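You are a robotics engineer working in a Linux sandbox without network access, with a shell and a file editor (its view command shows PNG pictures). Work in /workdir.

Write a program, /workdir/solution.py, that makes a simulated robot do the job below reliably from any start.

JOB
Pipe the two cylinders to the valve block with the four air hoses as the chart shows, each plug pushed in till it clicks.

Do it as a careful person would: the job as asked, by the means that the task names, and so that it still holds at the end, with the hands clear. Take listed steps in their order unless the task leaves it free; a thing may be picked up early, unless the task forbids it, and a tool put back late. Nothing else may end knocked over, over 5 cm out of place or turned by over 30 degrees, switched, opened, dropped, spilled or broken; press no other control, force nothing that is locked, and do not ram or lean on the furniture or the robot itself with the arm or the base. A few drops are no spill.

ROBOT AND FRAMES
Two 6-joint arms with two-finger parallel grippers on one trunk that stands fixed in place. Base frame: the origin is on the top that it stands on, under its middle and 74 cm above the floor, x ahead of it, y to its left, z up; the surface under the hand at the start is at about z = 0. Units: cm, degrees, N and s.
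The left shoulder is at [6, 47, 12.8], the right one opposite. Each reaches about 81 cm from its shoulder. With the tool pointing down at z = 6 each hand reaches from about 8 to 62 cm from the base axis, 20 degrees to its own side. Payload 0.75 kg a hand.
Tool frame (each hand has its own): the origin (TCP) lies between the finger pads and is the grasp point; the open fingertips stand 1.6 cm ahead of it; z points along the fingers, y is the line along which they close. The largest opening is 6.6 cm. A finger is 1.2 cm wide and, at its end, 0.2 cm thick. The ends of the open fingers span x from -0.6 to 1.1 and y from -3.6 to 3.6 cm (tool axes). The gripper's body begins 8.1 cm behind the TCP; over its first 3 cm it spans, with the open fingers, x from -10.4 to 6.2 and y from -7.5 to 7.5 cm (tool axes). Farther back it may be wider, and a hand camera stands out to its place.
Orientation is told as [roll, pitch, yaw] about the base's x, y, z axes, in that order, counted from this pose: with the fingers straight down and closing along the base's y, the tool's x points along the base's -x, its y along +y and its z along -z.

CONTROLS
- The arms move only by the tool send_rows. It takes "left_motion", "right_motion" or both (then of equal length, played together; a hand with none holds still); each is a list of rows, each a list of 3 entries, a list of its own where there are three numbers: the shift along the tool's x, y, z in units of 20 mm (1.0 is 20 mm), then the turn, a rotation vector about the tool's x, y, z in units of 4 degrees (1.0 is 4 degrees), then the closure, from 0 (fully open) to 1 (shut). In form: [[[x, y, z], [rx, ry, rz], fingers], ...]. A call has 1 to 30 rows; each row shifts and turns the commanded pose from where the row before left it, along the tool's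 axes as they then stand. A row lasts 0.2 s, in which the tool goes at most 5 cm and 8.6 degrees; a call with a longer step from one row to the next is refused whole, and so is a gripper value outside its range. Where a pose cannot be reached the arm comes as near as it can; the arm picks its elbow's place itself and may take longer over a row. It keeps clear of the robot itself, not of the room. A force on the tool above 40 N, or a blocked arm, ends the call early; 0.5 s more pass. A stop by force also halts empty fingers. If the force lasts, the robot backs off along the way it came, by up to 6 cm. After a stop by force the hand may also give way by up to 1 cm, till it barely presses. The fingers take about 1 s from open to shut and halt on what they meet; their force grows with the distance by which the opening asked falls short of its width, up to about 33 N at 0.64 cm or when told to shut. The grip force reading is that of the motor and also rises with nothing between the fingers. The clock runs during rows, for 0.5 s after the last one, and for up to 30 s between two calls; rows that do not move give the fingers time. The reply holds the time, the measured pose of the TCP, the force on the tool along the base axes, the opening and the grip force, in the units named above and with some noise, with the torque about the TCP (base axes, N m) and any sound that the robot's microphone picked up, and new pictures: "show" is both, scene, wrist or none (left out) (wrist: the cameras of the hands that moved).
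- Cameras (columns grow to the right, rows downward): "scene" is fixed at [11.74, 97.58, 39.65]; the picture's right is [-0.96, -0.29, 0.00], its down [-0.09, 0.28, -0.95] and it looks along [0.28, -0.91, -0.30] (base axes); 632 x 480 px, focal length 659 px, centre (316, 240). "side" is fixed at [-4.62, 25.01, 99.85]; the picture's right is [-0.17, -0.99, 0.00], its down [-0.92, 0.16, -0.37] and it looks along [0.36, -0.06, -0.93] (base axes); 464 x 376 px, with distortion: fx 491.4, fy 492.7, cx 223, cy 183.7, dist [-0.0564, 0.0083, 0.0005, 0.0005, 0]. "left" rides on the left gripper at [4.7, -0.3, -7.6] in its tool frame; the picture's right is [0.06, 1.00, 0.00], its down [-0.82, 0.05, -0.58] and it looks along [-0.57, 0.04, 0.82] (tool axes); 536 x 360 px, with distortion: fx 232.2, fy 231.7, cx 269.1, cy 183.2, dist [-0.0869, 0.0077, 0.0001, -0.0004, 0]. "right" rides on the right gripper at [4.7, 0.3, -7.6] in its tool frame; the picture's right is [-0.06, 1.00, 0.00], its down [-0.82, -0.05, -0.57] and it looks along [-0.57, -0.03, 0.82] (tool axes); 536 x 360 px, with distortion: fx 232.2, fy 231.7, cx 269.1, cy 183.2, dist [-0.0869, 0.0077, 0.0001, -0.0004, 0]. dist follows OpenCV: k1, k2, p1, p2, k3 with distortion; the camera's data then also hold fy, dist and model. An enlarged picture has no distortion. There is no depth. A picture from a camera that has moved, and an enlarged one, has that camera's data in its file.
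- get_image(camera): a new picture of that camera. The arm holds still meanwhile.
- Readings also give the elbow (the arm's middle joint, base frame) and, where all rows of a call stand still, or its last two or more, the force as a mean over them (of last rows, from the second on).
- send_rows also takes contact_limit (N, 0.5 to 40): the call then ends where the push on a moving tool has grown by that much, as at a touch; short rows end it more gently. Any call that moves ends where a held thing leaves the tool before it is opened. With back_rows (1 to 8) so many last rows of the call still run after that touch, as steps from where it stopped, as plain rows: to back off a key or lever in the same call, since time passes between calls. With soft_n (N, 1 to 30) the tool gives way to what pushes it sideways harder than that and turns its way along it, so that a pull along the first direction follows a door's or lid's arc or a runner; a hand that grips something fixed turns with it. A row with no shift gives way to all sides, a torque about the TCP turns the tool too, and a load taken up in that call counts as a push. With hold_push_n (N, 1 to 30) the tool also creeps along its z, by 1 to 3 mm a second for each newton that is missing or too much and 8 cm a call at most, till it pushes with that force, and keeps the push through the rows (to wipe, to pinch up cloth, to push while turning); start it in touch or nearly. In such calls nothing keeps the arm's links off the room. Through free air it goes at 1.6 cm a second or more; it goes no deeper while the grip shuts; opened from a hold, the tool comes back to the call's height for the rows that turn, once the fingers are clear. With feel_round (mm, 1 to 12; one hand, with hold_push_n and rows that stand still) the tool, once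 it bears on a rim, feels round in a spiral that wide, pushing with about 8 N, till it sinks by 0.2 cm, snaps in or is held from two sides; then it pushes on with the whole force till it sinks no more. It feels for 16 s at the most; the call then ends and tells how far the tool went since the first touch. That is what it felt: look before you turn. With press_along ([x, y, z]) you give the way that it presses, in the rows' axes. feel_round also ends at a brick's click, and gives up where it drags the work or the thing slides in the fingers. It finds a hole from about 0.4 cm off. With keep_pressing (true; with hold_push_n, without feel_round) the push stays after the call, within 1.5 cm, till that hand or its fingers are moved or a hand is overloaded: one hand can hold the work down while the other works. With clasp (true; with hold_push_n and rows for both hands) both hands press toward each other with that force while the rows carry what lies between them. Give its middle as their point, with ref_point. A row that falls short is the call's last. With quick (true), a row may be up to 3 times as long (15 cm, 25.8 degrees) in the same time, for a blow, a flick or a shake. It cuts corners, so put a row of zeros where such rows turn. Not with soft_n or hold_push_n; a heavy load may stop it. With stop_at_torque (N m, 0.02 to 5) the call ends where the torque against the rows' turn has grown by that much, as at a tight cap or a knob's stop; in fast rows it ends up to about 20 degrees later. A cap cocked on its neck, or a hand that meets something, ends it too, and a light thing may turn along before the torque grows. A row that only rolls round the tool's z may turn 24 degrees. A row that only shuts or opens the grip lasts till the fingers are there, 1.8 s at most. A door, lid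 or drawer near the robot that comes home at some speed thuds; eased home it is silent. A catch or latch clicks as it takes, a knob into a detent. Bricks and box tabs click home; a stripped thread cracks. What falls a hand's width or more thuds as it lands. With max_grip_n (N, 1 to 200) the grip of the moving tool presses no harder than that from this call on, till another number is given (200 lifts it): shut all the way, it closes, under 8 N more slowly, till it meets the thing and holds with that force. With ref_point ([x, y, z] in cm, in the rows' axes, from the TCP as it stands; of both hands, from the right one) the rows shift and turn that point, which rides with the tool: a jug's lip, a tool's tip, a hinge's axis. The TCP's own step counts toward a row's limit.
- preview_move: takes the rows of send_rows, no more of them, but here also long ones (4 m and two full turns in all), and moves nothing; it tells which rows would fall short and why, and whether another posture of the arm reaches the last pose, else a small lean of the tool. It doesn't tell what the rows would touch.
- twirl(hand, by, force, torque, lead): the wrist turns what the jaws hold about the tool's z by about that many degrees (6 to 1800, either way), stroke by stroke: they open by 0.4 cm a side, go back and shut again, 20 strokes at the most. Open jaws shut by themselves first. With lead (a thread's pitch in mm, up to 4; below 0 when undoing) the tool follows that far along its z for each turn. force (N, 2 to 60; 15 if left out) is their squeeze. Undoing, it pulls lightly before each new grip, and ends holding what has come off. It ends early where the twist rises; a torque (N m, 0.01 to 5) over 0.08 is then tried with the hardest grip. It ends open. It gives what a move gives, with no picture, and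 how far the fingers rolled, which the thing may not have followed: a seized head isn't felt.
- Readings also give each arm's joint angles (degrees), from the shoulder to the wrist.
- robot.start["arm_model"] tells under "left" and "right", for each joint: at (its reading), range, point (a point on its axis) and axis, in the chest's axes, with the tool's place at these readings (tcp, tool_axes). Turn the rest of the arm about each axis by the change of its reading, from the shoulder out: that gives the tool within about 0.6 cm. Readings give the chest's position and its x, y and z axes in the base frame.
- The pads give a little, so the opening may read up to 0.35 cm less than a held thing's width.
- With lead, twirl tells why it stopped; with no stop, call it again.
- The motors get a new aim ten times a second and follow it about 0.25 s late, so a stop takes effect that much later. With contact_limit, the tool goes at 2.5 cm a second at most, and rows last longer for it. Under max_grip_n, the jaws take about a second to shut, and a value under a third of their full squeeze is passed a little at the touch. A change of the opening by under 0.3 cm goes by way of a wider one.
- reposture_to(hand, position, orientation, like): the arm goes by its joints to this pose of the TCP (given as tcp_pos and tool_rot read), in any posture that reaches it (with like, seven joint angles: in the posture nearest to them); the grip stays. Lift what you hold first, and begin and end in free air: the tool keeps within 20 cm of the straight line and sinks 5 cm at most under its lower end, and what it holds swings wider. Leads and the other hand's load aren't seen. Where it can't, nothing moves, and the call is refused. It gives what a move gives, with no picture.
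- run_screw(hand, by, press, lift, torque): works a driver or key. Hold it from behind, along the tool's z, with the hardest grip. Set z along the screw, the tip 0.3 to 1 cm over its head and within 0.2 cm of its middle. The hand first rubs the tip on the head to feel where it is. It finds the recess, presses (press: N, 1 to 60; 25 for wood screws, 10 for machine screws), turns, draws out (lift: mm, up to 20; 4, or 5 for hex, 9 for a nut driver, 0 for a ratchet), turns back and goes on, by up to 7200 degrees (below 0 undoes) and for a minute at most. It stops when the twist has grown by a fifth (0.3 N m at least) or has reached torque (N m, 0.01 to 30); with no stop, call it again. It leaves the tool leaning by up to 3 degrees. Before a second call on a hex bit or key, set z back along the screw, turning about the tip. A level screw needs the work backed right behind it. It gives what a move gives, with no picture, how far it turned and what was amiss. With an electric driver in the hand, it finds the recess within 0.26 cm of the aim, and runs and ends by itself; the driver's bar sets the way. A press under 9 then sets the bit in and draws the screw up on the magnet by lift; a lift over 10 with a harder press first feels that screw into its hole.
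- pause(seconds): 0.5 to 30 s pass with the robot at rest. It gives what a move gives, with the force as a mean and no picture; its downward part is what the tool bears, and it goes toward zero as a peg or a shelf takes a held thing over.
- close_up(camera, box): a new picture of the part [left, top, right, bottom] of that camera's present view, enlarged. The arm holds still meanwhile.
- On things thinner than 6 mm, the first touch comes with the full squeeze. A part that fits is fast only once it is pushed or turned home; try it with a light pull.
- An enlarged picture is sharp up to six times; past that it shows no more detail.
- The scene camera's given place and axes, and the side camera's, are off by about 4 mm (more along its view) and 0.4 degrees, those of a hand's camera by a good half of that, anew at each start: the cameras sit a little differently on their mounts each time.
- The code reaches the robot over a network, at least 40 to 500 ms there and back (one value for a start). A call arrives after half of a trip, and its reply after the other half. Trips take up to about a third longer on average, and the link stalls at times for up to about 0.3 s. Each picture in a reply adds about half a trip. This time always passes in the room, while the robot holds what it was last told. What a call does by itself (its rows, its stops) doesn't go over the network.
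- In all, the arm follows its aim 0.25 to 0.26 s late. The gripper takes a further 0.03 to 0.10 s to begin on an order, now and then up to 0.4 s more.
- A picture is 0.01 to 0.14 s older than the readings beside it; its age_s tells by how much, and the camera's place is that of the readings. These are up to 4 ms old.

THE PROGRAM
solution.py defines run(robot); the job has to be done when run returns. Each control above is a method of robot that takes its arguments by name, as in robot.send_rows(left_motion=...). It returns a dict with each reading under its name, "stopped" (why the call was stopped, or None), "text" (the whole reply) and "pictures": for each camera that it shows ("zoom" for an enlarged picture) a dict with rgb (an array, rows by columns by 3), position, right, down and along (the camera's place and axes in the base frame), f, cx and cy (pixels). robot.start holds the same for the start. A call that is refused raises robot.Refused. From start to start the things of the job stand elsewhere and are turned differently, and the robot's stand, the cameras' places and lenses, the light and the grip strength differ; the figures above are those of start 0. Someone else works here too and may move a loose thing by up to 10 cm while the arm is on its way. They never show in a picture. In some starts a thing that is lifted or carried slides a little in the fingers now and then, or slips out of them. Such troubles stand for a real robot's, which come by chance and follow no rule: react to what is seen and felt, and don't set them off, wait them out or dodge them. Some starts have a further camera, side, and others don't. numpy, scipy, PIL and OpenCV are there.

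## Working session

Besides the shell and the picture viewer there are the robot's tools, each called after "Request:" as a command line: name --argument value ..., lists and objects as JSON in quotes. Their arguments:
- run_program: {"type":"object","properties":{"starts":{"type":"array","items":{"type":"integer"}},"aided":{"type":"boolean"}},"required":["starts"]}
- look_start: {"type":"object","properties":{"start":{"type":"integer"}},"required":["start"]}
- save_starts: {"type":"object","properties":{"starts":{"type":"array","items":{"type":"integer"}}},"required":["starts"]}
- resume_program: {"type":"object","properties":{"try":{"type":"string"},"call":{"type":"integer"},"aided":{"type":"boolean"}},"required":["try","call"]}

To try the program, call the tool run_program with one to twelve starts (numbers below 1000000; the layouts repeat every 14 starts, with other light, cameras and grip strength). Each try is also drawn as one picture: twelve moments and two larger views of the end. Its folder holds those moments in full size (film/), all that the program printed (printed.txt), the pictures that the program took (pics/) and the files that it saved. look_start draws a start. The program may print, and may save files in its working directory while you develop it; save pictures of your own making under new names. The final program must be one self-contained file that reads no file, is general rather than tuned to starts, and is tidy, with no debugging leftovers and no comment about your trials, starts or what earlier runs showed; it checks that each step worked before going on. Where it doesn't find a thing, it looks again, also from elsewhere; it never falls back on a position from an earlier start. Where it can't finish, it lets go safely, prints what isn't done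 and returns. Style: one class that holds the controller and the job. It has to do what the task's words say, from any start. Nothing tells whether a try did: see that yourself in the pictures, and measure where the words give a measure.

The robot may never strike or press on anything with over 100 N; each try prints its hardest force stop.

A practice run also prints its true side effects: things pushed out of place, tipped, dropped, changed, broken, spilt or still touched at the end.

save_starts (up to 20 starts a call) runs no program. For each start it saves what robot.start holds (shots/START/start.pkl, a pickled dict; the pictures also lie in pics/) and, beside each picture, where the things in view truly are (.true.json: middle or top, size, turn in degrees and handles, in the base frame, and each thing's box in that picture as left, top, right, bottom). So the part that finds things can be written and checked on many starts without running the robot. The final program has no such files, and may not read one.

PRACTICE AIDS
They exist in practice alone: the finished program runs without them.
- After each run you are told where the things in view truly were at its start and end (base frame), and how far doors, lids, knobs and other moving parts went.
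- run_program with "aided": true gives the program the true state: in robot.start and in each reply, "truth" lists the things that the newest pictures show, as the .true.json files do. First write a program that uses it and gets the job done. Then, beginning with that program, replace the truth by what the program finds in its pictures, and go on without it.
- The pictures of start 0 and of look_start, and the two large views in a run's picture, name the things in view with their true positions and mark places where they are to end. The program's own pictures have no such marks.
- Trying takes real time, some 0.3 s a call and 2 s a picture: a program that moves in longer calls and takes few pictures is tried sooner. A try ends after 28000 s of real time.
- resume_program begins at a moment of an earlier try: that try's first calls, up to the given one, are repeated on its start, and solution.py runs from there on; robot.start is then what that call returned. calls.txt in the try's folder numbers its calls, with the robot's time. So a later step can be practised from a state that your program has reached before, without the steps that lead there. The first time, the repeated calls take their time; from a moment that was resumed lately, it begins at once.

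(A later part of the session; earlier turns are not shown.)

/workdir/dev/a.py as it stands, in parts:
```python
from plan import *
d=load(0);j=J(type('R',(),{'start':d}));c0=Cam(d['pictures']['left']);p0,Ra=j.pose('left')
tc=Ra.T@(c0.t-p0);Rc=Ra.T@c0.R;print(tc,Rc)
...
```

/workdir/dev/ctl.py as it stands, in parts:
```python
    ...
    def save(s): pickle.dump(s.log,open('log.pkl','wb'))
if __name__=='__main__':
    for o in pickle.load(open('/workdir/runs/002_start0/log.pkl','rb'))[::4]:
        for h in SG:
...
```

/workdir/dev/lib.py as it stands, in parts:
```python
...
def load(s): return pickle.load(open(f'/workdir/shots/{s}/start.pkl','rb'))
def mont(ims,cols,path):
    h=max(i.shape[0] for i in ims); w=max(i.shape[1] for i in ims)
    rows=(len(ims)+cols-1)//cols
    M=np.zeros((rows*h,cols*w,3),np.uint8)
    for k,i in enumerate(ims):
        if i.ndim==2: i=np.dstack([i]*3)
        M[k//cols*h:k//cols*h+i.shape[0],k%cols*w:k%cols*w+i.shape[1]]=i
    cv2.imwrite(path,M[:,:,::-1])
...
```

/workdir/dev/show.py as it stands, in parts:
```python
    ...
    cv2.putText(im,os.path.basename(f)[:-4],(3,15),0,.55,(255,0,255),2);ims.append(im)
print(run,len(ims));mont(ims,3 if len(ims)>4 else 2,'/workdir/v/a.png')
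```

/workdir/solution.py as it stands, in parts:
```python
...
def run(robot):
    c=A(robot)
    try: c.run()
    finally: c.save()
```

Request:
run_program --starts '[7,13]' --aided true

```text
start 7: the program ran to its end; ended at 380 s after 237 calls; force stops 0; side effects: none; picture: runs/007_start7/film.png
truly, at the start (base frame, cm): blue air hose middle [48.4, 15.0, 0.3]; blue hose plug middle [48.5, 36.0, 0.6], turned -180.0 degrees; blue hose plug middle [48.5, -6.0, 0.6], turned 0.0 degrees; yellow air hose middle [41.0, 15.4, 0.3]; yellow hose plug middle [41.0, 36.4, 0.6], turned 0.0 degrees; yellow hose plug middle [40.8, -5.6, 0.6], turned 180.0 degrees; red air hose middle [51.8, 15.0, 0.3]; red hose plug middle [51.7, 36.0, 0.6], turned 0.0 degrees; red hose plug middle [51.7, -6.0, 0.6], turned 180.0 degrees; black air hose middle [44.9, 19.3, 0.3]; black hose plug middle [44.8, 40.3, 0.7], turned -180.0 degrees; black hose plug middle [45.1, -1.7, 0.7], turned 0.0 degrees; red fuse middle [30.8, -22.8, 1.9], turned -90.0 degrees; plug-in relay middle [36.8, -22.8, 2.0], turned -90.0 degrees; terminal plug middle [24.8, -26.0, 1.7], turned -90.0 degrees; yellow fuse middle [30.8, -27.6, 1.9], turned -90.0 degrees
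truly, at the end (base frame, cm): blue air hose middle [31.9, 30.5, 14.4]; blue hose plug middle [34.0, 31.5, 5.9], turned -87.0 degrees; blue hose plug middle [28.3, 20.4, 5.8], turned -158.0 degrees; yellow air hose middle [23.6, 3.4, 2.4]; yellow hose plug middle [30.5, -8.9, 0.7], turned -85.0 degrees; yellow hose plug middle [28.2, 16.8, 5.9], turned 150.0 degrees; red air hose middle [36.4, 2.1, 5.5]; red hose plug middle [28.2, 13.3, 6.1], turned -27.0 degrees; red hose plug middle [50.6, -9.9, 0.7], turned -124.0 degrees; black air hose middle [30.3, -4.1, 5.3]; black hose plug middle [28.3, 9.5, 5.9], turned -5.0 degrees; black hose plug middle [37.3, -8.2, 1.9], turned 169.0 degrees; power converter middle [30.8, -37.2, 1.8], turned -90.0 degrees; terminal plug middle [24.8, -34.0, 1.7], turned -90.0 degrees; logic card middle [30.8, -32.4, 2.3], turned -90.0 degrees; plug-in relay middle [36.8, -37.2, 2.0], turned -90.0 degrees
(array([52.1, -8.7,  0.7]), array([ 0., -1.,  0.]))]
   travel 2.2 0 [ 83.31   5.74 117.45 -67.11  69.01 117.09]
215  341.4 left [27.36, 13.13, 16.23] [0.4, -61.5, -0.3] F [-0.5, -3.6, -1.5] w 1.17 22.7  
216  342.9 left [27.12, 13.05, 10.68] [-3.0, -60.4, 2.6] F [-0.2, -0.6, 2.0] w 1.17 22.8  
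   d [-0.61  0.31 -2.11] [ 0.05 -0.05 -1.  ]
219  344.7 left [26.76, 13.39, 8.63] [-2.7, -60.3, 2.6] F [-0.5, -1.3, 2.9] w 1.17 23.0  
   d [-0.1   0.02 -0.5 ] [ 0.   -0.05 -1.  ]
221  345.9 left [26.69, 13.41, 8.09] [-2.7, -60.3, 2.6] F [0.5, -0.1, 3.4] w 1.17 23.0  
   d [-0.  -0.2 -0.2] [ 0.  0. -1.]
224  347.3 left [26.64, 13.45, 7.8] [-1.9, -60.2, 1.9] F [-0.2, 1.4, 3.0] w 1.17 22.6  
225 fed red 3 365.0 left [26.43, 13.46, 6.47] [-4.5, -61.6, 2.4] F [8.7, -10.8, 6.7] w 1.17 23.1  
      ['left_mean force: [-0.63, 0.94, 9.46]', 'left_wrist_torque: [-0.1, -0.09, -0.16]', 'left_joint angles: [85.0, 17.1, 0.0, 125.2, -77.2, 63.4, 139.8]', 'the left tool went since the first touch: [-0.28, 0.16, -0.55]']
[{'name': 'red hose plug', 'centre': [28.1, 13.4, 6.1], 'size': [1.3, 1.3, 4.4], 'yaw': -27.0, 'tilt': 8, 'foot_top_z': [3.8, 8.3]}, {'name': 'red hose plug', 'centre': [50.6, -9.9, 0.7], 'size': [1.3, 1.3, 4.4], 'yaw': -124.0, 'tilt': 90, 'foot_top_z': [-0.2, 1.6]}]
227  366.5 left [25.66, 14.01, 5.92] [-2.2, -60.6, 0.5] F [1.6, -2.0, 3.3] w 2.44 0.0  
228 left red 3 367.6 left [21.64, 14.48, 7.51] [0.9, -60.4, -1.9] F [0.6, -0.3, -3.1] w 2.47 0.0  
229  369.2 left [19.54, 14.81, 18.33] [0.9, -60.3, -2.2] F [0.8, 0.0, -3.2] w 2.47 0.0  
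   travel 4.3 0 [ 54.63   3.49  71.86  -0.   104.65  54.63]
230 survey 372.3 left [27.21, 17.04, 30.4] [-1.1, 0.2, 0.1] F [-2.6, 3.2, -3.3] w 6.56 0.1  
   travel 18.8 0 [ 39.57  32.56  27.24  -0.   120.2   39.57]
231 survey 374.4 left [42.2, 16.8, 30.08] [-0.2, 0.3, 0.0] F [-6.8, 5.0, -5.0] w 6.56 0.1  
black [(array([37.3, -8.2,  1.9]), array([-0.24,  0.93, -0.27]))]
yellow [(array([30.5, -8.9,  0.7]), array([1. , 0.1, 0. ]))]
red [(array([28.2, 13.3,  6.1]), array([ 0.05, -0.05, -1.  ])), (array([50.6, -9.9,  0.7]), array([ 0.84, -0.54,  0.  ]))]
no options
   travel 18.8 0 [ 54.63   3.49  71.86  -0.   104.65  54.63]
234 survey 377.1 left [27.73, 16.95, 29.43] [0.8, 0.5, -0.1] F [3.2, -5.4, 2.8] w 6.56 0.1  
   travel 18.7 0 [ 39.57  32.56  27.24  -0.   120.2   39.57]
235 survey 379.2 left [41.88, 17.05, 30.68] [-0.7, -0.4, 0.1] F [-5.6, 4.2, -5.4] w 6.56 0.1  
DONE {'4': 'black', '1': 'blue', 'LID DOWN': 'blue', '2': 'yellow'}

start 13: the program ran to its end; ended at 388 s after 230 calls; force stops 1, the hardest at 41 N; side effects: none; picture: runs/007_start13/film.png
truly, at the start (base frame, cm): blue air hose middle [43.4, 15.0, 0.3]; blue hose plug middle [43.2, 35.9, 0.6], turned -175.0 degrees; blue hose plug middle [43.5, -6.0, 0.6], turned 1.0 degrees; yellow air hose middle [36.5, 13.3, 0.3]; yellow hose plug middle [36.3, 34.2, 0.6], turned 0.0 degrees; yellow hose plug middle [36.6, -7.7, 0.6], turned -180.0 degrees; red air hose middle [41.1, 26.9, 0.4]; red hose plug middle [40.8, 47.7, 0.6], turned -172.0 degrees; red hose plug middle [41.0, 6.2, 0.6], turned 7.0 degrees; black air hose middle [40.0, 15.0, 0.3]; black hose plug middle [40.0, 36.0, 0.7], turned -180.0 degrees; black hose plug middle [40.0, -6.0, 0.7], turned 1.0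 degrees; red fuse middle [25.8, -22.8, 1.9], turned -90.0 degrees; plug-in relay middle [31.8, -22.8, 2.0], turned -90.0 degrees; air line chart middle [58.2, 15.0, 13.3], turned -90.0 degrees; yellow fuse middle [25.8, -27.6, 1.9], turned -90.0 degrees
truly, at the end (base frame, cm): blue air hose middle [21.6, 25.4, 14.4]; blue hose plug middle [28.9, 31.5, 5.9], turned -44.0 degrees; blue hose plug middle [23.3, 20.4, 5.8], turned -156.0 degrees; yellow air hose middle [32.1, 23.9, 3.1]; yellow hose plug middle [35.9, 41.2, 0.7], turned 16.0 degrees; yellow hose plug middle [19.0, 12.1, 1.9], turned 122.0 degrees; red air hose middle [34.6, 13.9, 6.4]; red hose plug middle [23.3, 13.2, 5.8], turned 2.0 degrees; red hose plug middle [40.6, 0.8, 0.7], turned -2.0 degrees; black air hose middle [14.6, 4.5, 6.2]; black hose plug middle [1.9, 16.7, 0.7], turned 28.0 degrees; black hose plug middle [28.8, -1.3, 6.3], turned -145.0 degrees; power converter middle [25.8, -37.2, 1.8], turned -90.0 degrees; logic card middle [25.8, -32.4, 2.3], turned -90.0 degrees; plug-in relay middle [31.8, -37.2, 2.0], turned -90.0 degrees; terminal plug middle [19.8, -34.0, 1.7], turned -90.0 degrees
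ol got 
210  358.2 left [40.96, 46.75, 1.45] [0.4, 30.3, -81.5] F [-0.7, -0.7, 1.0] w 1.17 23.3  
211 held red 359.6 left [41.39, 42.52, 8.5] [-0.6, 31.0, -82.0] F [0.7, 0.2, -3.1] w 1.17 22.9  
[(array([41.2, 43.5,  7.7]), array([-0.2 ,  0.98,  0.  ])), (array([40.9,  3.6,  0.7]), array([-0.05, -1.  ,  0.  ]))]
   travel 5.2 4 [ 91.75   5.38 117.92 -63.46  75.38 120.31]
212  365.2 left [22.45, 13.47, 16.2] [1.1, -61.3, -0.9] F [0.3, 3.5, 0.7] w 1.17 23.4  
213  366.8 left [22.15, 12.6, 10.25] [-2.1, -60.1, 2.0] F [-0.6, -0.1, 1.1] w 1.17 23.2  
   d [-0.51  0.21 -1.61] [ 0.05 -0.05 -1.  ]
216  368.8 left [21.81, 12.95, 8.67] [-2.1, -60.1, 2.3] F [0.2, -0.1, 1.5] w 1.17 23.3  
   d [ 0.  -0.3 -0.5] [ 0.  0. -1.]
218  370.1 left [21.79, 12.91, 7.99] [-1.5, -60.1, 1.6] F [0.2, 1.9, 1.7] w 1.17 23.0  
   d [ 0.   -0.09 -0.1 ] [ 0.   -0.05 -1.  ]
221  372.0 left [21.8, 12.89, 7.84] [-1.3, -60.1, 1.5] F [-0.2, 2.2, 1.5] w 1.17 22.5  
222 fed red 3 376.9 left [21.71, 12.73, 6.36] [-2.2, -61.1, 2.2] F [-0.9, 0.0, 1.8] w 1.17 23.1 stopped in row 5 (left hand): it sank and bears again, or is held from two sides; the commanded pose is now the measured one 
      ['left_mean force: [-2.2, 3.6, 8.5]', 'left_wrist_torque: [0.03, 0.04, -0.05]', 'left_joint angles: [93.0, 18.8, 0.0, 122.0, -68.9, 69.6, 138.9]', 'the left tool went since the first touch: [-0.03, 0.0, -0.62]', 'heard: snap', 'stops so far: 1, the hardest at 41 N', 'stopped in row 5 (left hand): it sank and bears again, or is held from two sides; the commanded pose is now the measured one']
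[{'name': 'red hose plug', 'centre': [23.3, 13.2, 5.8], 'size': [1.3, 1.3, 4.4], 'yaw': 2.0, 'tilt': 1, 'foot_top_z': [3.6, 8.0]}, {'name': 'red hose plug', 'centre': [40.6, 0.8, 0.7], 'size': [1.3, 1.3, 4.4], 'yaw': -2.0, 'tilt': 90, 'foot_top_z': [0.0, 1.3]}]
224  378.6 left [21.71, 12.73, 6.36] [-2.2, -61.1, 2.3] F [0.0, -0.7, 0.2] w 2.47 0.0  
225 left red 3 379.8 left [17.48, 13.0, 8.22] [-0.5, -61.3, 0.6] F [0.7, 0.7, -3.2] w 2.47 0.1  
226  381.5 left [15.64, 13.04, 19.12] [-0.4, -61.4, 0.6] F [0.5, 0.2, -3.0] w 2.47 0.2  
   travel 1.9 0 [ 61.48  -1.88  78.4   -0.   103.48  61.48]
227 survey 384.9 left [22.55, 17.02, 29.93] [-0.2, 0.9, 0.1] F [-0.1, -0.8, -2.5] w 6.64 0.1  
   travel 17.1 0 [ 43.79  18.85  50.24  -0.   110.9   43.79]
228 survey 387.2 left [37.17, 17.14, 30.76] [-0.7, 0.1, -0.1] F [-5.2, 4.3, -4.3] w 6.64 0.1  
DONE {'4': 'black', 'LIFT DOWN': 'black', '1': 'blue', 'LID DOWN': 'blue', '3': 'red'}
```

```bash
cd /workdir/runs; for r in $(ls -d *|tail -2); do echo $r; grep -E "^==|heard|MISSED|DONE|no opt|Error|   d |since the first" $r/printed.txt | sed -E "s/'left_(mean|wrist|joint)[^']*', //g" | cut -c1-200; done
```

```text
007_start13
== black [40.  36.   0.7] [0. 1. 0.] 60 0 4 -15
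   d [-0.6 -0.4 -2.3] [ 0.  0. -1.]
   d [-0.1 -0.1 -0.5] [ 0.  0. -1.]
   d [ 0.    0.11 -0.2 ] [ 0.   -0.05 -1.  ]
      ['the left tool went since the first touch: [-0.02, 0.01, -0.58]', 'heard: snap', 'stopped in row 5 (left hand): it sank and bears again, or is held from two sides; the commanded pose is now the
== black [ 39.3 -16.8   0.7] [-0.05 -1.    0.  ] 60 22 LIFT DOWN 0
MISSED
== black [ 39.9 -17.1   0.6] [ 0. -1.  0.] 56 22 LIFT DOWN 0
MISSED
== black [ 40.5 -17.    0.7] [ 0.05 -1.    0.  ] 56 22 LIFT DOWN 0
   d [-0.9  -0.39 -2.2 ] [ 0.   -0.05 -1.  ]
   d [-0.09 -0.19 -0.31] [-0.05 -0.05 -1.  ]
   d [-0.2  -0.18 -0.1 ] [ 0.   -0.05 -1.  ]
      ['the left tool went since the first touch: [0.03, -0.11, -0.83]', 'heard: snap', 'stopped in row 5 (left hand): it sank and bears again, or is held from two sides; the commanded pose is now the
== blue [43.5 -6.   0.6] [ 0. -1.  0.] 60 8 1 0
   d [-0.6 -0.1 -1.2] [ 0.  0. -1.]
   d [-0.21  0.   -0.4 ] [ 0.05  0.   -1.  ]
   d [ 0.1  0.  -0.3] [ 0.  0. -1.]
      ['the left tool went since the first touch: [0.06, 0.11, -0.84]', 'heard: snap', 'stops so far: 1, the hardest at 41 N', 'stopped in row 5 (left hand): it sank and bears again, or is held from t
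== blue [43.3 42.7  0.7] [0.35 0.94 0.  ] 60 0 LID DOWN 0
   d [-0.3  -0.19 -1.9 ] [ 0.   -0.05 -1.  ]
   d [-0.2 -0.2 -0.5] [ 0.  0. -1.]
   d [ 0.   0.  -0.2] [ 0.  0. -1.]
      ['the left tool went since the first touch: [-0.07, 0.26, -0.88]', 'heard: snap', 'stops so far: 1, the hardest at 41 N', 'stopped in row 5 (left hand): it sank and bears again, or is held from 
== yellow [36.6 -7.7  0.7] [ 0.   -1.    0.05] 60 -22 2 0
MISSED
== yellow [36.5 -7.7  0.6] [ 0.05 -1.    0.  ] 60 -22 2 0
   d [-1.2  -0.61 -1.4 ] [ 0.    0.05 -1.  ]
   d [-0.2  -0.31 -0.3 ] [ 0.    0.05 -1.  ]
   d [-0.1  -0.11 -0.3 ] [ 0.    0.05 -1.  ]
      ['the left tool went since the first touch: [-0.15, -0.15, -0.75]', 'stops so far: 1, the hardest at 41 N', 'stopped in row 5 (left hand): the held thing left the tool; the commanded pose is now
== yellow [23.7 16.7  6.4] [-0.21  0.05 -0.98] 60 -22 2 0
   d [-0.58 -0.51 -2.73] [ 0.45 -0.04 -0.89]
   d [-0.35 -0.11 -0.47] [ 0.48 -0.04 -0.88]
   d [ 0.01 -0.01 -0.39] [ 0.5  -0.04 -0.87]
      ['the left tool went since the first touch: [0.77, 0.64, -0.39]', 'stops so far: 1, the hardest at 41 N']
== red [40.7 47.7  0.7] [-0.15  0.99  0.  ] 60 0 3 0
   d [-0.51  0.21 -1.61] [ 0.05 -0.05 -1.  ]
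   d [ 0.  -0.3 -0.5] [ 0.  0. -1.]
   d [ 0.   -0.09 -0.1 ] [ 0.   -0.05 -1.  ]
      ['the left tool went since the first touch: [-0.03, 0.0, -0.62]', 'heard: snap', 'stops so far: 1, the hardest at 41 N', 'stopped in row 5 (left hand): it sank and bears again, or is held from t
DONE {'4': 'black', 'LIFT DOWN': 'black', '1': 'blue', 'LID DOWN': 'blue', '3': 'red'}
007_start7
== black [44.8 40.3  0.7] [0. 1. 0.] 60 0 4 0
   d [-0.11  0.2  -1.6 ] [ 0.05  0.   -1.  ]
   d [-0.11  0.   -0.6 ] [ 0.05  0.   -1.  ]
   d [-0.01 -0.1  -0.2 ] [ 0.05  0.   -1.  ]
      ['the left tool went since the first touch: [-0.02, 0.03, -0.58]', 'heard: snap', 'stopped in row 5 (left hand): it sank and bears again, or is held from two sides; the commanded pose is now the
== black [ 44.8 -11.3   0.7] [-0.1 -1.   0. ] 56 8 LIFT DOWN 0
   d [-0.2   0.21 -2.2 ] [ 0.   -0.05 -1.  ]
   d [-0.1  -0.09 -0.6 ] [ 0.   -0.05 -1.  ]
   d [ 0.02 -0.2  -0.2 ] [-0.05  0.   -1.  ]
      ['the left tool went since the first touch: [0.0, -0.06, -0.58]', 'stopped in row 5 (left hand): it sank and bears again, or is held from two sides; the commanded pose is now the measured one']
== black [34.  -1.5  6. ] [-0.1  -0.05 -0.99] 60 8 LIFT DOWN 0
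MISSED
== black [33.8 -1.3  6.3] [ 0.39  0.91 -0.13] 60 -22 LIFT DOWN 0
   d [ 1.05 -1.83 -4.78] [-0.38  0.92  0.04]
   d [1.37 0.72 0.2 ] [-0.89  0.45  0.  ]
   d [0.04 0.43 0.48] [-0.88  0.44 -0.17]
      ['the left tool went since the first touch: [-0.01, -0.17, -0.23]', 'stopped in row 5 (left hand): it sank and bears again, or is held from two sides; the commanded pose is now the measured one'
== blue [48.5 -6.   0.6] [ 0. -1.  0.] 60 8 1 0
   d [-0.3   0.21 -1.8 ] [ 0.   -0.05 -1.  ]
   d [-0.2  -0.19 -0.4 ] [ 0.   -0.05 -1.  ]
   d [-0.1  -0.09 -0.2 ] [ 0.   -0.05 -1.  ]
      ['the left tool went since the first touch: [0.04, -0.03, -0.59]', 'heard: snap', 'stopped in row 5 (left hand): it sank and bears again, or is held from two sides; the commanded pose is now the
== blue [48.8 42.9  0.7] [0.21 0.98 0.  ] 60 0 LID DOWN -45
   d [ 0.1   0.31 -1.4 ] [ 0.   -0.05 -1.  ]
   d [ 0.32  0.   -0.4 ] [-0.05  0.   -1.  ]
   d [ 0.21  0.   -0.1 ] [-0.05  0.   -1.  ]
      ['the left tool went since the first touch: [0.03, 0.07, -1.0]', 'heard: snap', 'stopped in row 5 (left hand): it sank and bears again, or is held from two sides; the commanded pose is now the m
== yellow [40.8 -5.6  0.6] [ 0. -1.  0.] 60 -15 2 0
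   d [-0.19  0.1  -1.3 ] [-0.05  0.   -1.  ]
   d [-0.3   0.11 -0.5 ] [ 0.   -0.05 -1.  ]
   d [ 0.01 -0.09 -0.31] [-0.05 -0.05 -1.  ]
      ['the left tool went since the first touch: [0.1, -0.03, -0.6]', 'heard: snap', 'stopped in row 5 (left hand): it sank and bears again, or is held from two sides; the commanded pose is now the m
== yellow [40.5 43.3  0.7] [-0.15  0.99  0.  ] 60 0 LIFT UP -30
   d [-1.6  -0.14 -2.67] [ 0.82  0.34 -0.47]
   d [1.11 0.14 0.67] [ 0.22  0.25 -0.94]
   d [0.61 0.04 0.57] [ 0.22  0.25 -0.94]
      ['the left tool went since the first touch: [0.15, -0.28, -0.71]', 'stopped in row 5 (left hand): it sank and bears again, or is held from two sides; the commanded pose is now the measured one']
== red [51.7 36.   0.6] [0. 1. 0.] 60 -22 3 0
   d [-0.61  0.31 -2.11] [ 0.05 -0.05 -1.  ]
   d [-0.1   0.02 -0.5 ] [ 0.   -0.05 -1.  ]
   d [-0.  -0.2 -0.2] [ 0.  0. -1.]
      ['the left tool went since the first touch: [-0.28, 0.16, -0.55]']
no options
DONE {'4': 'black', '1': 'blue', 'LID DOWN': 'blue', '2': 'yellow'}
```

```bash
cd /workdir/dev; cat > tag.py <<'E'
import sys,re
from lib import *
def pics(run,pat,cam=None):
    L=pickle.load(open(glob.glob(f'/workdir/runs/{run}*')[0]+'/log.pkl','rb'))
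    for i,o in enumerate(L):
        if re.search(pat,o['tag']):
            for k,p in o.get('pictures',{}).items():
                if cam is None or k in cam: yield i+1,o,k,p
if __name__=='__main__':
    ims=[];a=sys.argv
    lo,hi=(map(int,a[5].split(':')) if len(a)>5 else (0,9999))
    for i,o,k,p in pics(a[1],a[2],a[3].split(',')):
        if not lo<=i<=hi: continue
        im=p['rgb'].copy()
        if k=='scene': im=im[:400,100:520].copy()
        cv2.putText(im,f"{i} {o['tag']}",(3,15),0,.55,(255,0,255),2);ims.append(im)
    mont(ims[:16],int(a[4]),'/workdir/v/a.png');print(len(ims))
E
python3 tag.py 007_start7 survey scene 4
```

```text
11
```

View /workdir/v/a.png

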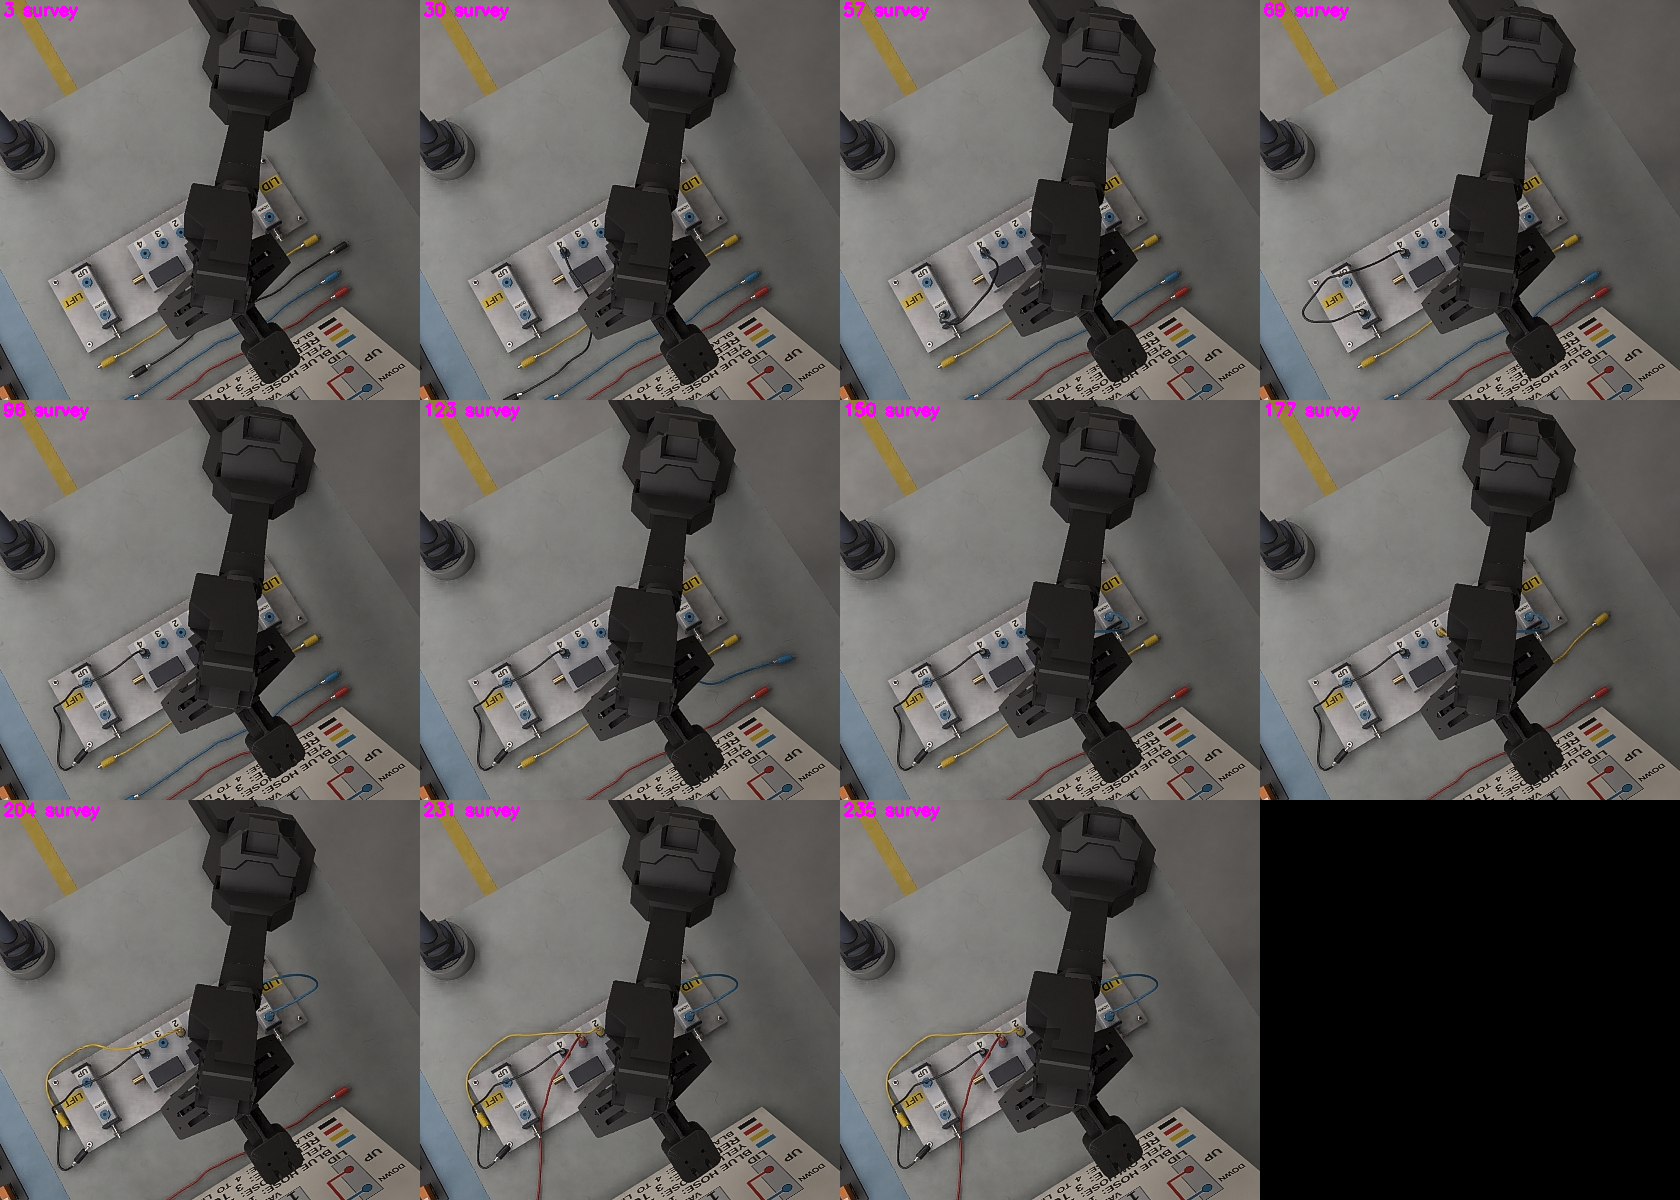

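```bash
cd /workdir/dev; python3 - <<'E'
from tag import *
ims=[]
for run,pat,rng in(('007_start7','held yellow|hover yellow|fed yellow',(180,200)),('007_start7','pre red|held red|fed red',(0,999)),('007_start7','fed black LIFT',(0,60)),('007_start13','pre black',(30,45)),('007_start13','pre yellow|held yellow|fed yellow',(120,172))):
    seen=set()
    for i,o,k,p in pics(run,pat):
        if rng[0]<=i<=rng[1] and (o['tag'] not in seen or 'yellow' in pat and run[-1]=='3'):
            seen.add(o['tag']);im=p['rgb'][:,70:470].copy();cv2.putText(im,f"{run[4:]} {i} {o['tag']}",(3,15),0,.55,(255,0,255),2);ims.append(im)
mont(ims[:16],4,'../v/a.png')
E
grep -B3 -A1 -E "41 N|above" ../runs/007_start13/printed.txt | grep -v "^ " | head -8 | cut -c1-250; grep -E "^[0-9]+ .*stopped" ../runs/007_start13/printed.txt | grep -v -E "changed by as much|it sank" | cut -c1-250; grep -A9 "^== black" ../runs/007_start13/printed.txt | sed -n 12,22p | cut -c1-170;  grep -A9 "^== yellow" ../runs/007_start13/printed.txt | sed -n 1,10p | cut -c1-170
```

```text
91 held blue 162.6 left [42.51, -0.8, 8.53] [-8.9, 29.4, 85.7] F [4.1, -6.0, -1.7] w 1.18 22.7  
[(array([43.2, 38.8,  0.7]), array([-0.05,  1.  ,  0.  ])), (array([42.8, -1.6,  7.4]), array([ 0., -1.,  0.]))]
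92  167.8 left [24.03, 20.04, 15.33] [-8.5, -58.4, 14.1] F [-0.5, 3.7, 0.7] w 1.18 23.2 stopped in row 20 (left hand): the force on the tool passed its limit at 41 N (the readings are from after the stop); the commanded pose is now the measured one 
93  169.3 left [22.14, 19.95, 10.12] [-2.6, -59.7, 2.8] F [-0.8, 0.0, 2.3] w 1.18 22.7  
--
101  174.4 left [21.44, 19.79, 8.16] [-2.5, -59.8, 2.4] F [-0.2, -0.8, 1.5] w 1.18 23.1  
102 fed blue 1 178.3 left [21.56, 19.88, 6.62] [-1.6, -60.8, 1.6] F [0.2, 1.1, 2.7] w 1.18 23.0 stopped in row 5 (left hand): it sank and bears again, or is held from two sides; the commanded pose is now the measured one 
[{'name': 'blue hose plug', 'centre': [43.3, 42.7, 0.7], 'size': [1.3, 1.3, 4.4], 'yaw': 161.0, 'tilt': 90, 'foot_top_z': [-0.3, 1.6]}, {'name': 'blue hose plug', 'centre': [23.3, 20.4, 5.8], 'size': [1.3, 1.3, 4.4], 'yaw': -156.0, 'tilt': 1, 'foot_t
52 held black 89.3 left [38.38, -14.03, 3.9] [-24.6, 30.0, 76.5] F [-4.7, 7.3, 0.2] w 0.0 18.4 stopped in row 3 (left hand): the held thing left the tool; the commanded pose is now the measured one 
92  167.8 left [24.03, 20.04, 15.33] [-8.5, -58.4, 14.1] F [-0.5, 3.7, 0.7] w 1.18 23.2 stopped in row 20 (left hand): the force on the tool passed its limit at 41 N (the readings are from after the stop); the commanded pose is now the measured one 
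144  245.2 left [37.11, -6.83, 2.5] [26.3, 30.5, 103.1] F [1.1, -2.2, 0.5] w 0.0 17.9 stopped in row 1 (left hand): the held thing left the tool; the commanded pose is now the measured one 
168 fed yellow 2 284.6 left [20.87, 15.88, 6.54] [-0.3, -60.6, 0.5] F [-0.7, 0.1, 0.1] w 0.0 16.1 stopped in row 5 (left hand): the held thing left the tool; the commanded pose is now the measured one 
== black [ 39.3 -16.8   0.7] [-0.05 -1.    0.  ] 60 22 LIFT DOWN 0
   travel 7.1 0 [ 63.12  43.74  58.26  -2.91  41.5  145.84]
33  60.0 left [36.63, -11.75, 7.69] [-24.7, 26.8, 74.7] F [-4.1, 7.6, 0.5] w 2.86 0.0  
34  61.2 left [38.03, -14.44, 4.25] [-25.3, 27.9, 75.0] F [-4.6, 7.8, 0.5] w 2.86 0.1  
35 pre black 62.2 left [38.28, -15.02, 3.34] [-25.3, 27.7, 74.6] F [-4.8, 8.8, 0.4] w 2.86 0.1  
37  63.9 left [38.91, -16.13, 2.21] [-25.1, 27.5, 74.7] F [-4.5, 8.3, 1.0] w 2.86 0.0  
38  65.5 left [38.94, -16.17, 2.19] [-25.2, 27.7, 74.7] F [-1.7, 1.4, 0.3] w 2.85 0.1 stopped in row 4 (left hand): the force on the tool changed by as much as was asked;
39  66.9 left [38.98, -16.16, 2.84] [-25.0, 27.5, 74.8] F [-1.9, 3.3, 1.3] w 0.02 16.6  
40 held black 68.3 left [36.43, -11.44, 8.44] [-24.1, 26.5, 75.1] F [5.0, -8.5, 1.1] w 0.02 16.6  
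[(array([23.3,  9.6,  5.8]), array([ 0.05, -0.05, -1.  ])), (array([ 39.9, -17.1,   0.6]), array([ 0., -1.,  0.]))]
--
== yellow [36.6 -7.7  0.7] [ 0.   -1.    0.05] 60 -22 2 0
   travel 5.0 0 [ 44.02  47.63  52.48  39.65  73.99 130.14]
138  237.9 left [39.7, -2.26, 7.81] [25.3, 29.8, 101.9] F [-5.8, 5.6, -0.2] w 2.79 0.0  
139  239.1 left [37.74, -5.38, 3.97] [25.9, 30.2, 102.4] F [-5.7, 6.9, 1.3] w 2.79 0.1  
140 pre yellow 240.1 left [38.07, -5.83, 3.52] [25.2, 31.3, 102.7] F [-0.9, 2.5, 2.0] w 2.79 0.0  
142  242.0 left [36.93, -6.72, 1.89] [26.3, 30.0, 103.3] F [-6.2, 7.4, 1.3] w 2.83 0.1  
143  243.4 left [36.94, -6.71, 2.05] [26.5, 29.8, 103.4] F [-4.6, 5.5, -0.3] w 2.78 0.1 stopped in row 3 (left hand): the force on the tool changed by as much as was aske
144  245.2 left [37.11, -6.83, 2.5] [26.3, 30.5, 103.1] F [1.1, -2.2, 0.5] w 0.0 17.9 stopped in row 1 (left hand): the held thing left the tool; the commanded pose is no
145 held yellow 246.7 left [40.09, -1.96, 8.39] [27.2, 29.8, 103.8] F [6.8, -6.3, -1.9] w 0.0 18.2  
[(array([36.3, 34.2,  0.7]), array([0., 1., 0.])), (array([36.5, -7.7,  0.6]), array([ 0.05, -1.  ,  0.  ]))]
```

View /workdir/v/a.png

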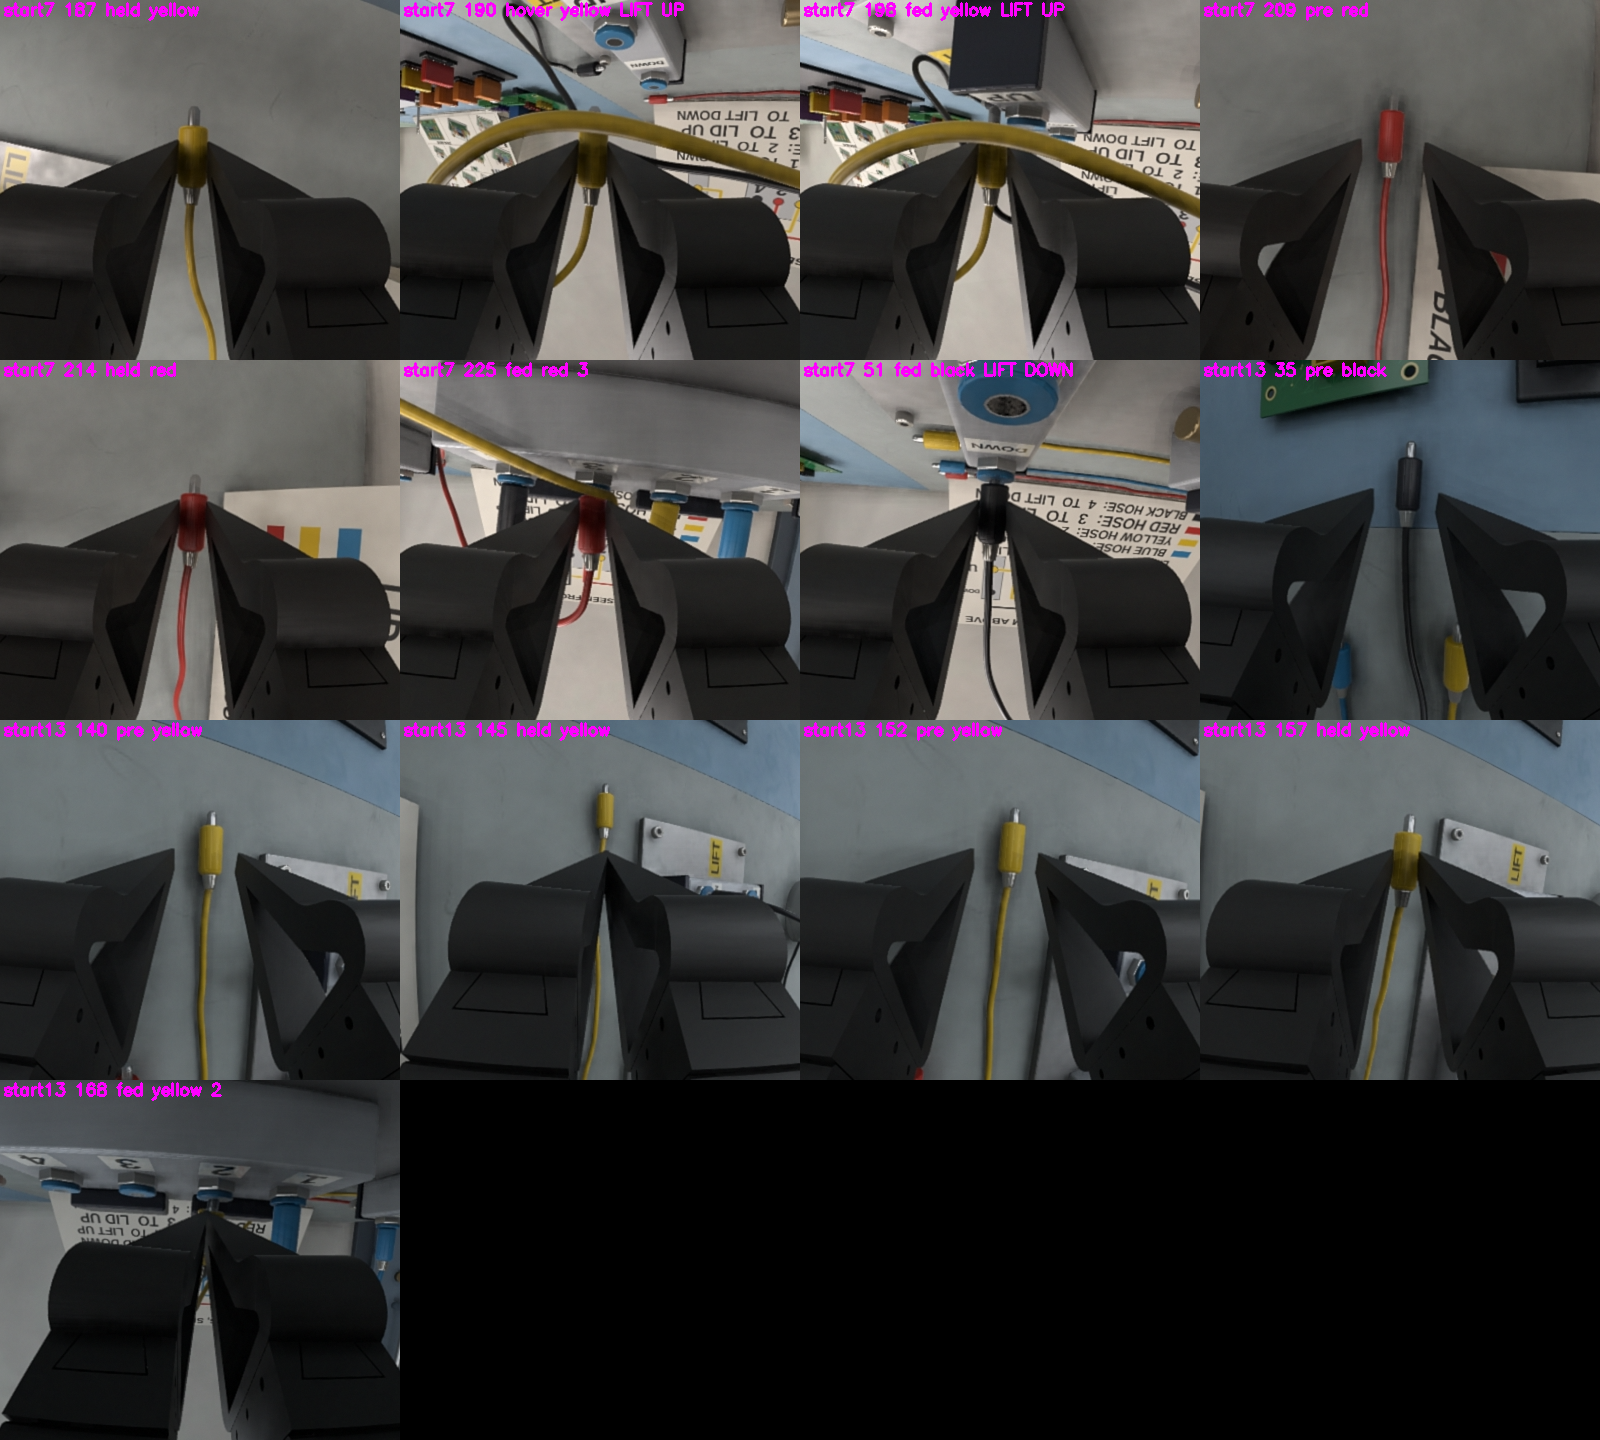

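```bash
cd /workdir/dev; python3 - <<'E'
from tag import *
ims=[]
for run,pat,rng,cam in(('007_start13','survey',(80,84),'scene'),('007_start13','survey',(134,137),'scene'),('007_start13','survey',(134,137),'left'),('007_start13','left blue',(0,999),'left'),('007_start7','survey',(148,150),'left'),('007_start7','left blue LID',(0,999),'left')):
    for i,o,k,p in pics(run,pat,[cam]):
        if rng[0]<=i<=rng[1]:
            im=p['rgb'][-360:,:536].copy() if k!='scene' else p['rgb'][60:420,50:586].copy();cv2.putText(im,f"{run[4:]} {i} {o['tag']}",(3,15),0,.55,(255,0,255),2);ims.append(im)
mont(ims[:9],3,'../v/a.png')
L=pickle.load(open('../runs/007_start13/log.pkl','rb'))
for i in(90,91,92): print(L[i]['left_joint angles'],L[i]['left_wrist_torque'],L[i]['text'].split('\n')[-3:])
E
grep -B3 "^92 " ../runs/007_start13/printed.txt | grep travel
```

```text
[48.0, 35.2, 0.0, 70.6, 19.1, 48.3, 126.4] [-0.06, -0.05, 0.02] ["left joints allow a turn about the tool's z of: [300.0, -40.0]", 'chest position: [-0.02, 0.01, 12.81]', 'chest axes: [[1.0, 0.0, 0.0], [0.0, 1.0, 0.0], [0.0, 0.0, 1.0]]']
[87.9, -4.1, 0.0, 129.6, -62.7, 74.0, 127.4] [0.09, -0.1, 0.04] ['heard: pop', 'stops so far: 1, the hardest at 41 N', 'stopped in row 20 (left hand): the force on the tool passed its limit at 41 N (the readings are from after the stop); the commanded pose is now the measured one']
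[92.4, 2.1, 0.0, 136.1, -67.3, 69.3, 136.1] [0.02, -0.08, 0.11] ['chest position: [-0.02, 0.01, 12.81]', 'chest axes: [[1.0, 0.0, 0.0], [0.0, 1.0, 0.0], [0.0, 0.0, 1.0]]', 'stops so far: 1, the hardest at 41 N']
   travel 5.1 0 [ 92.23  -6.79 132.85 -63.9   74.51 123.04]
```

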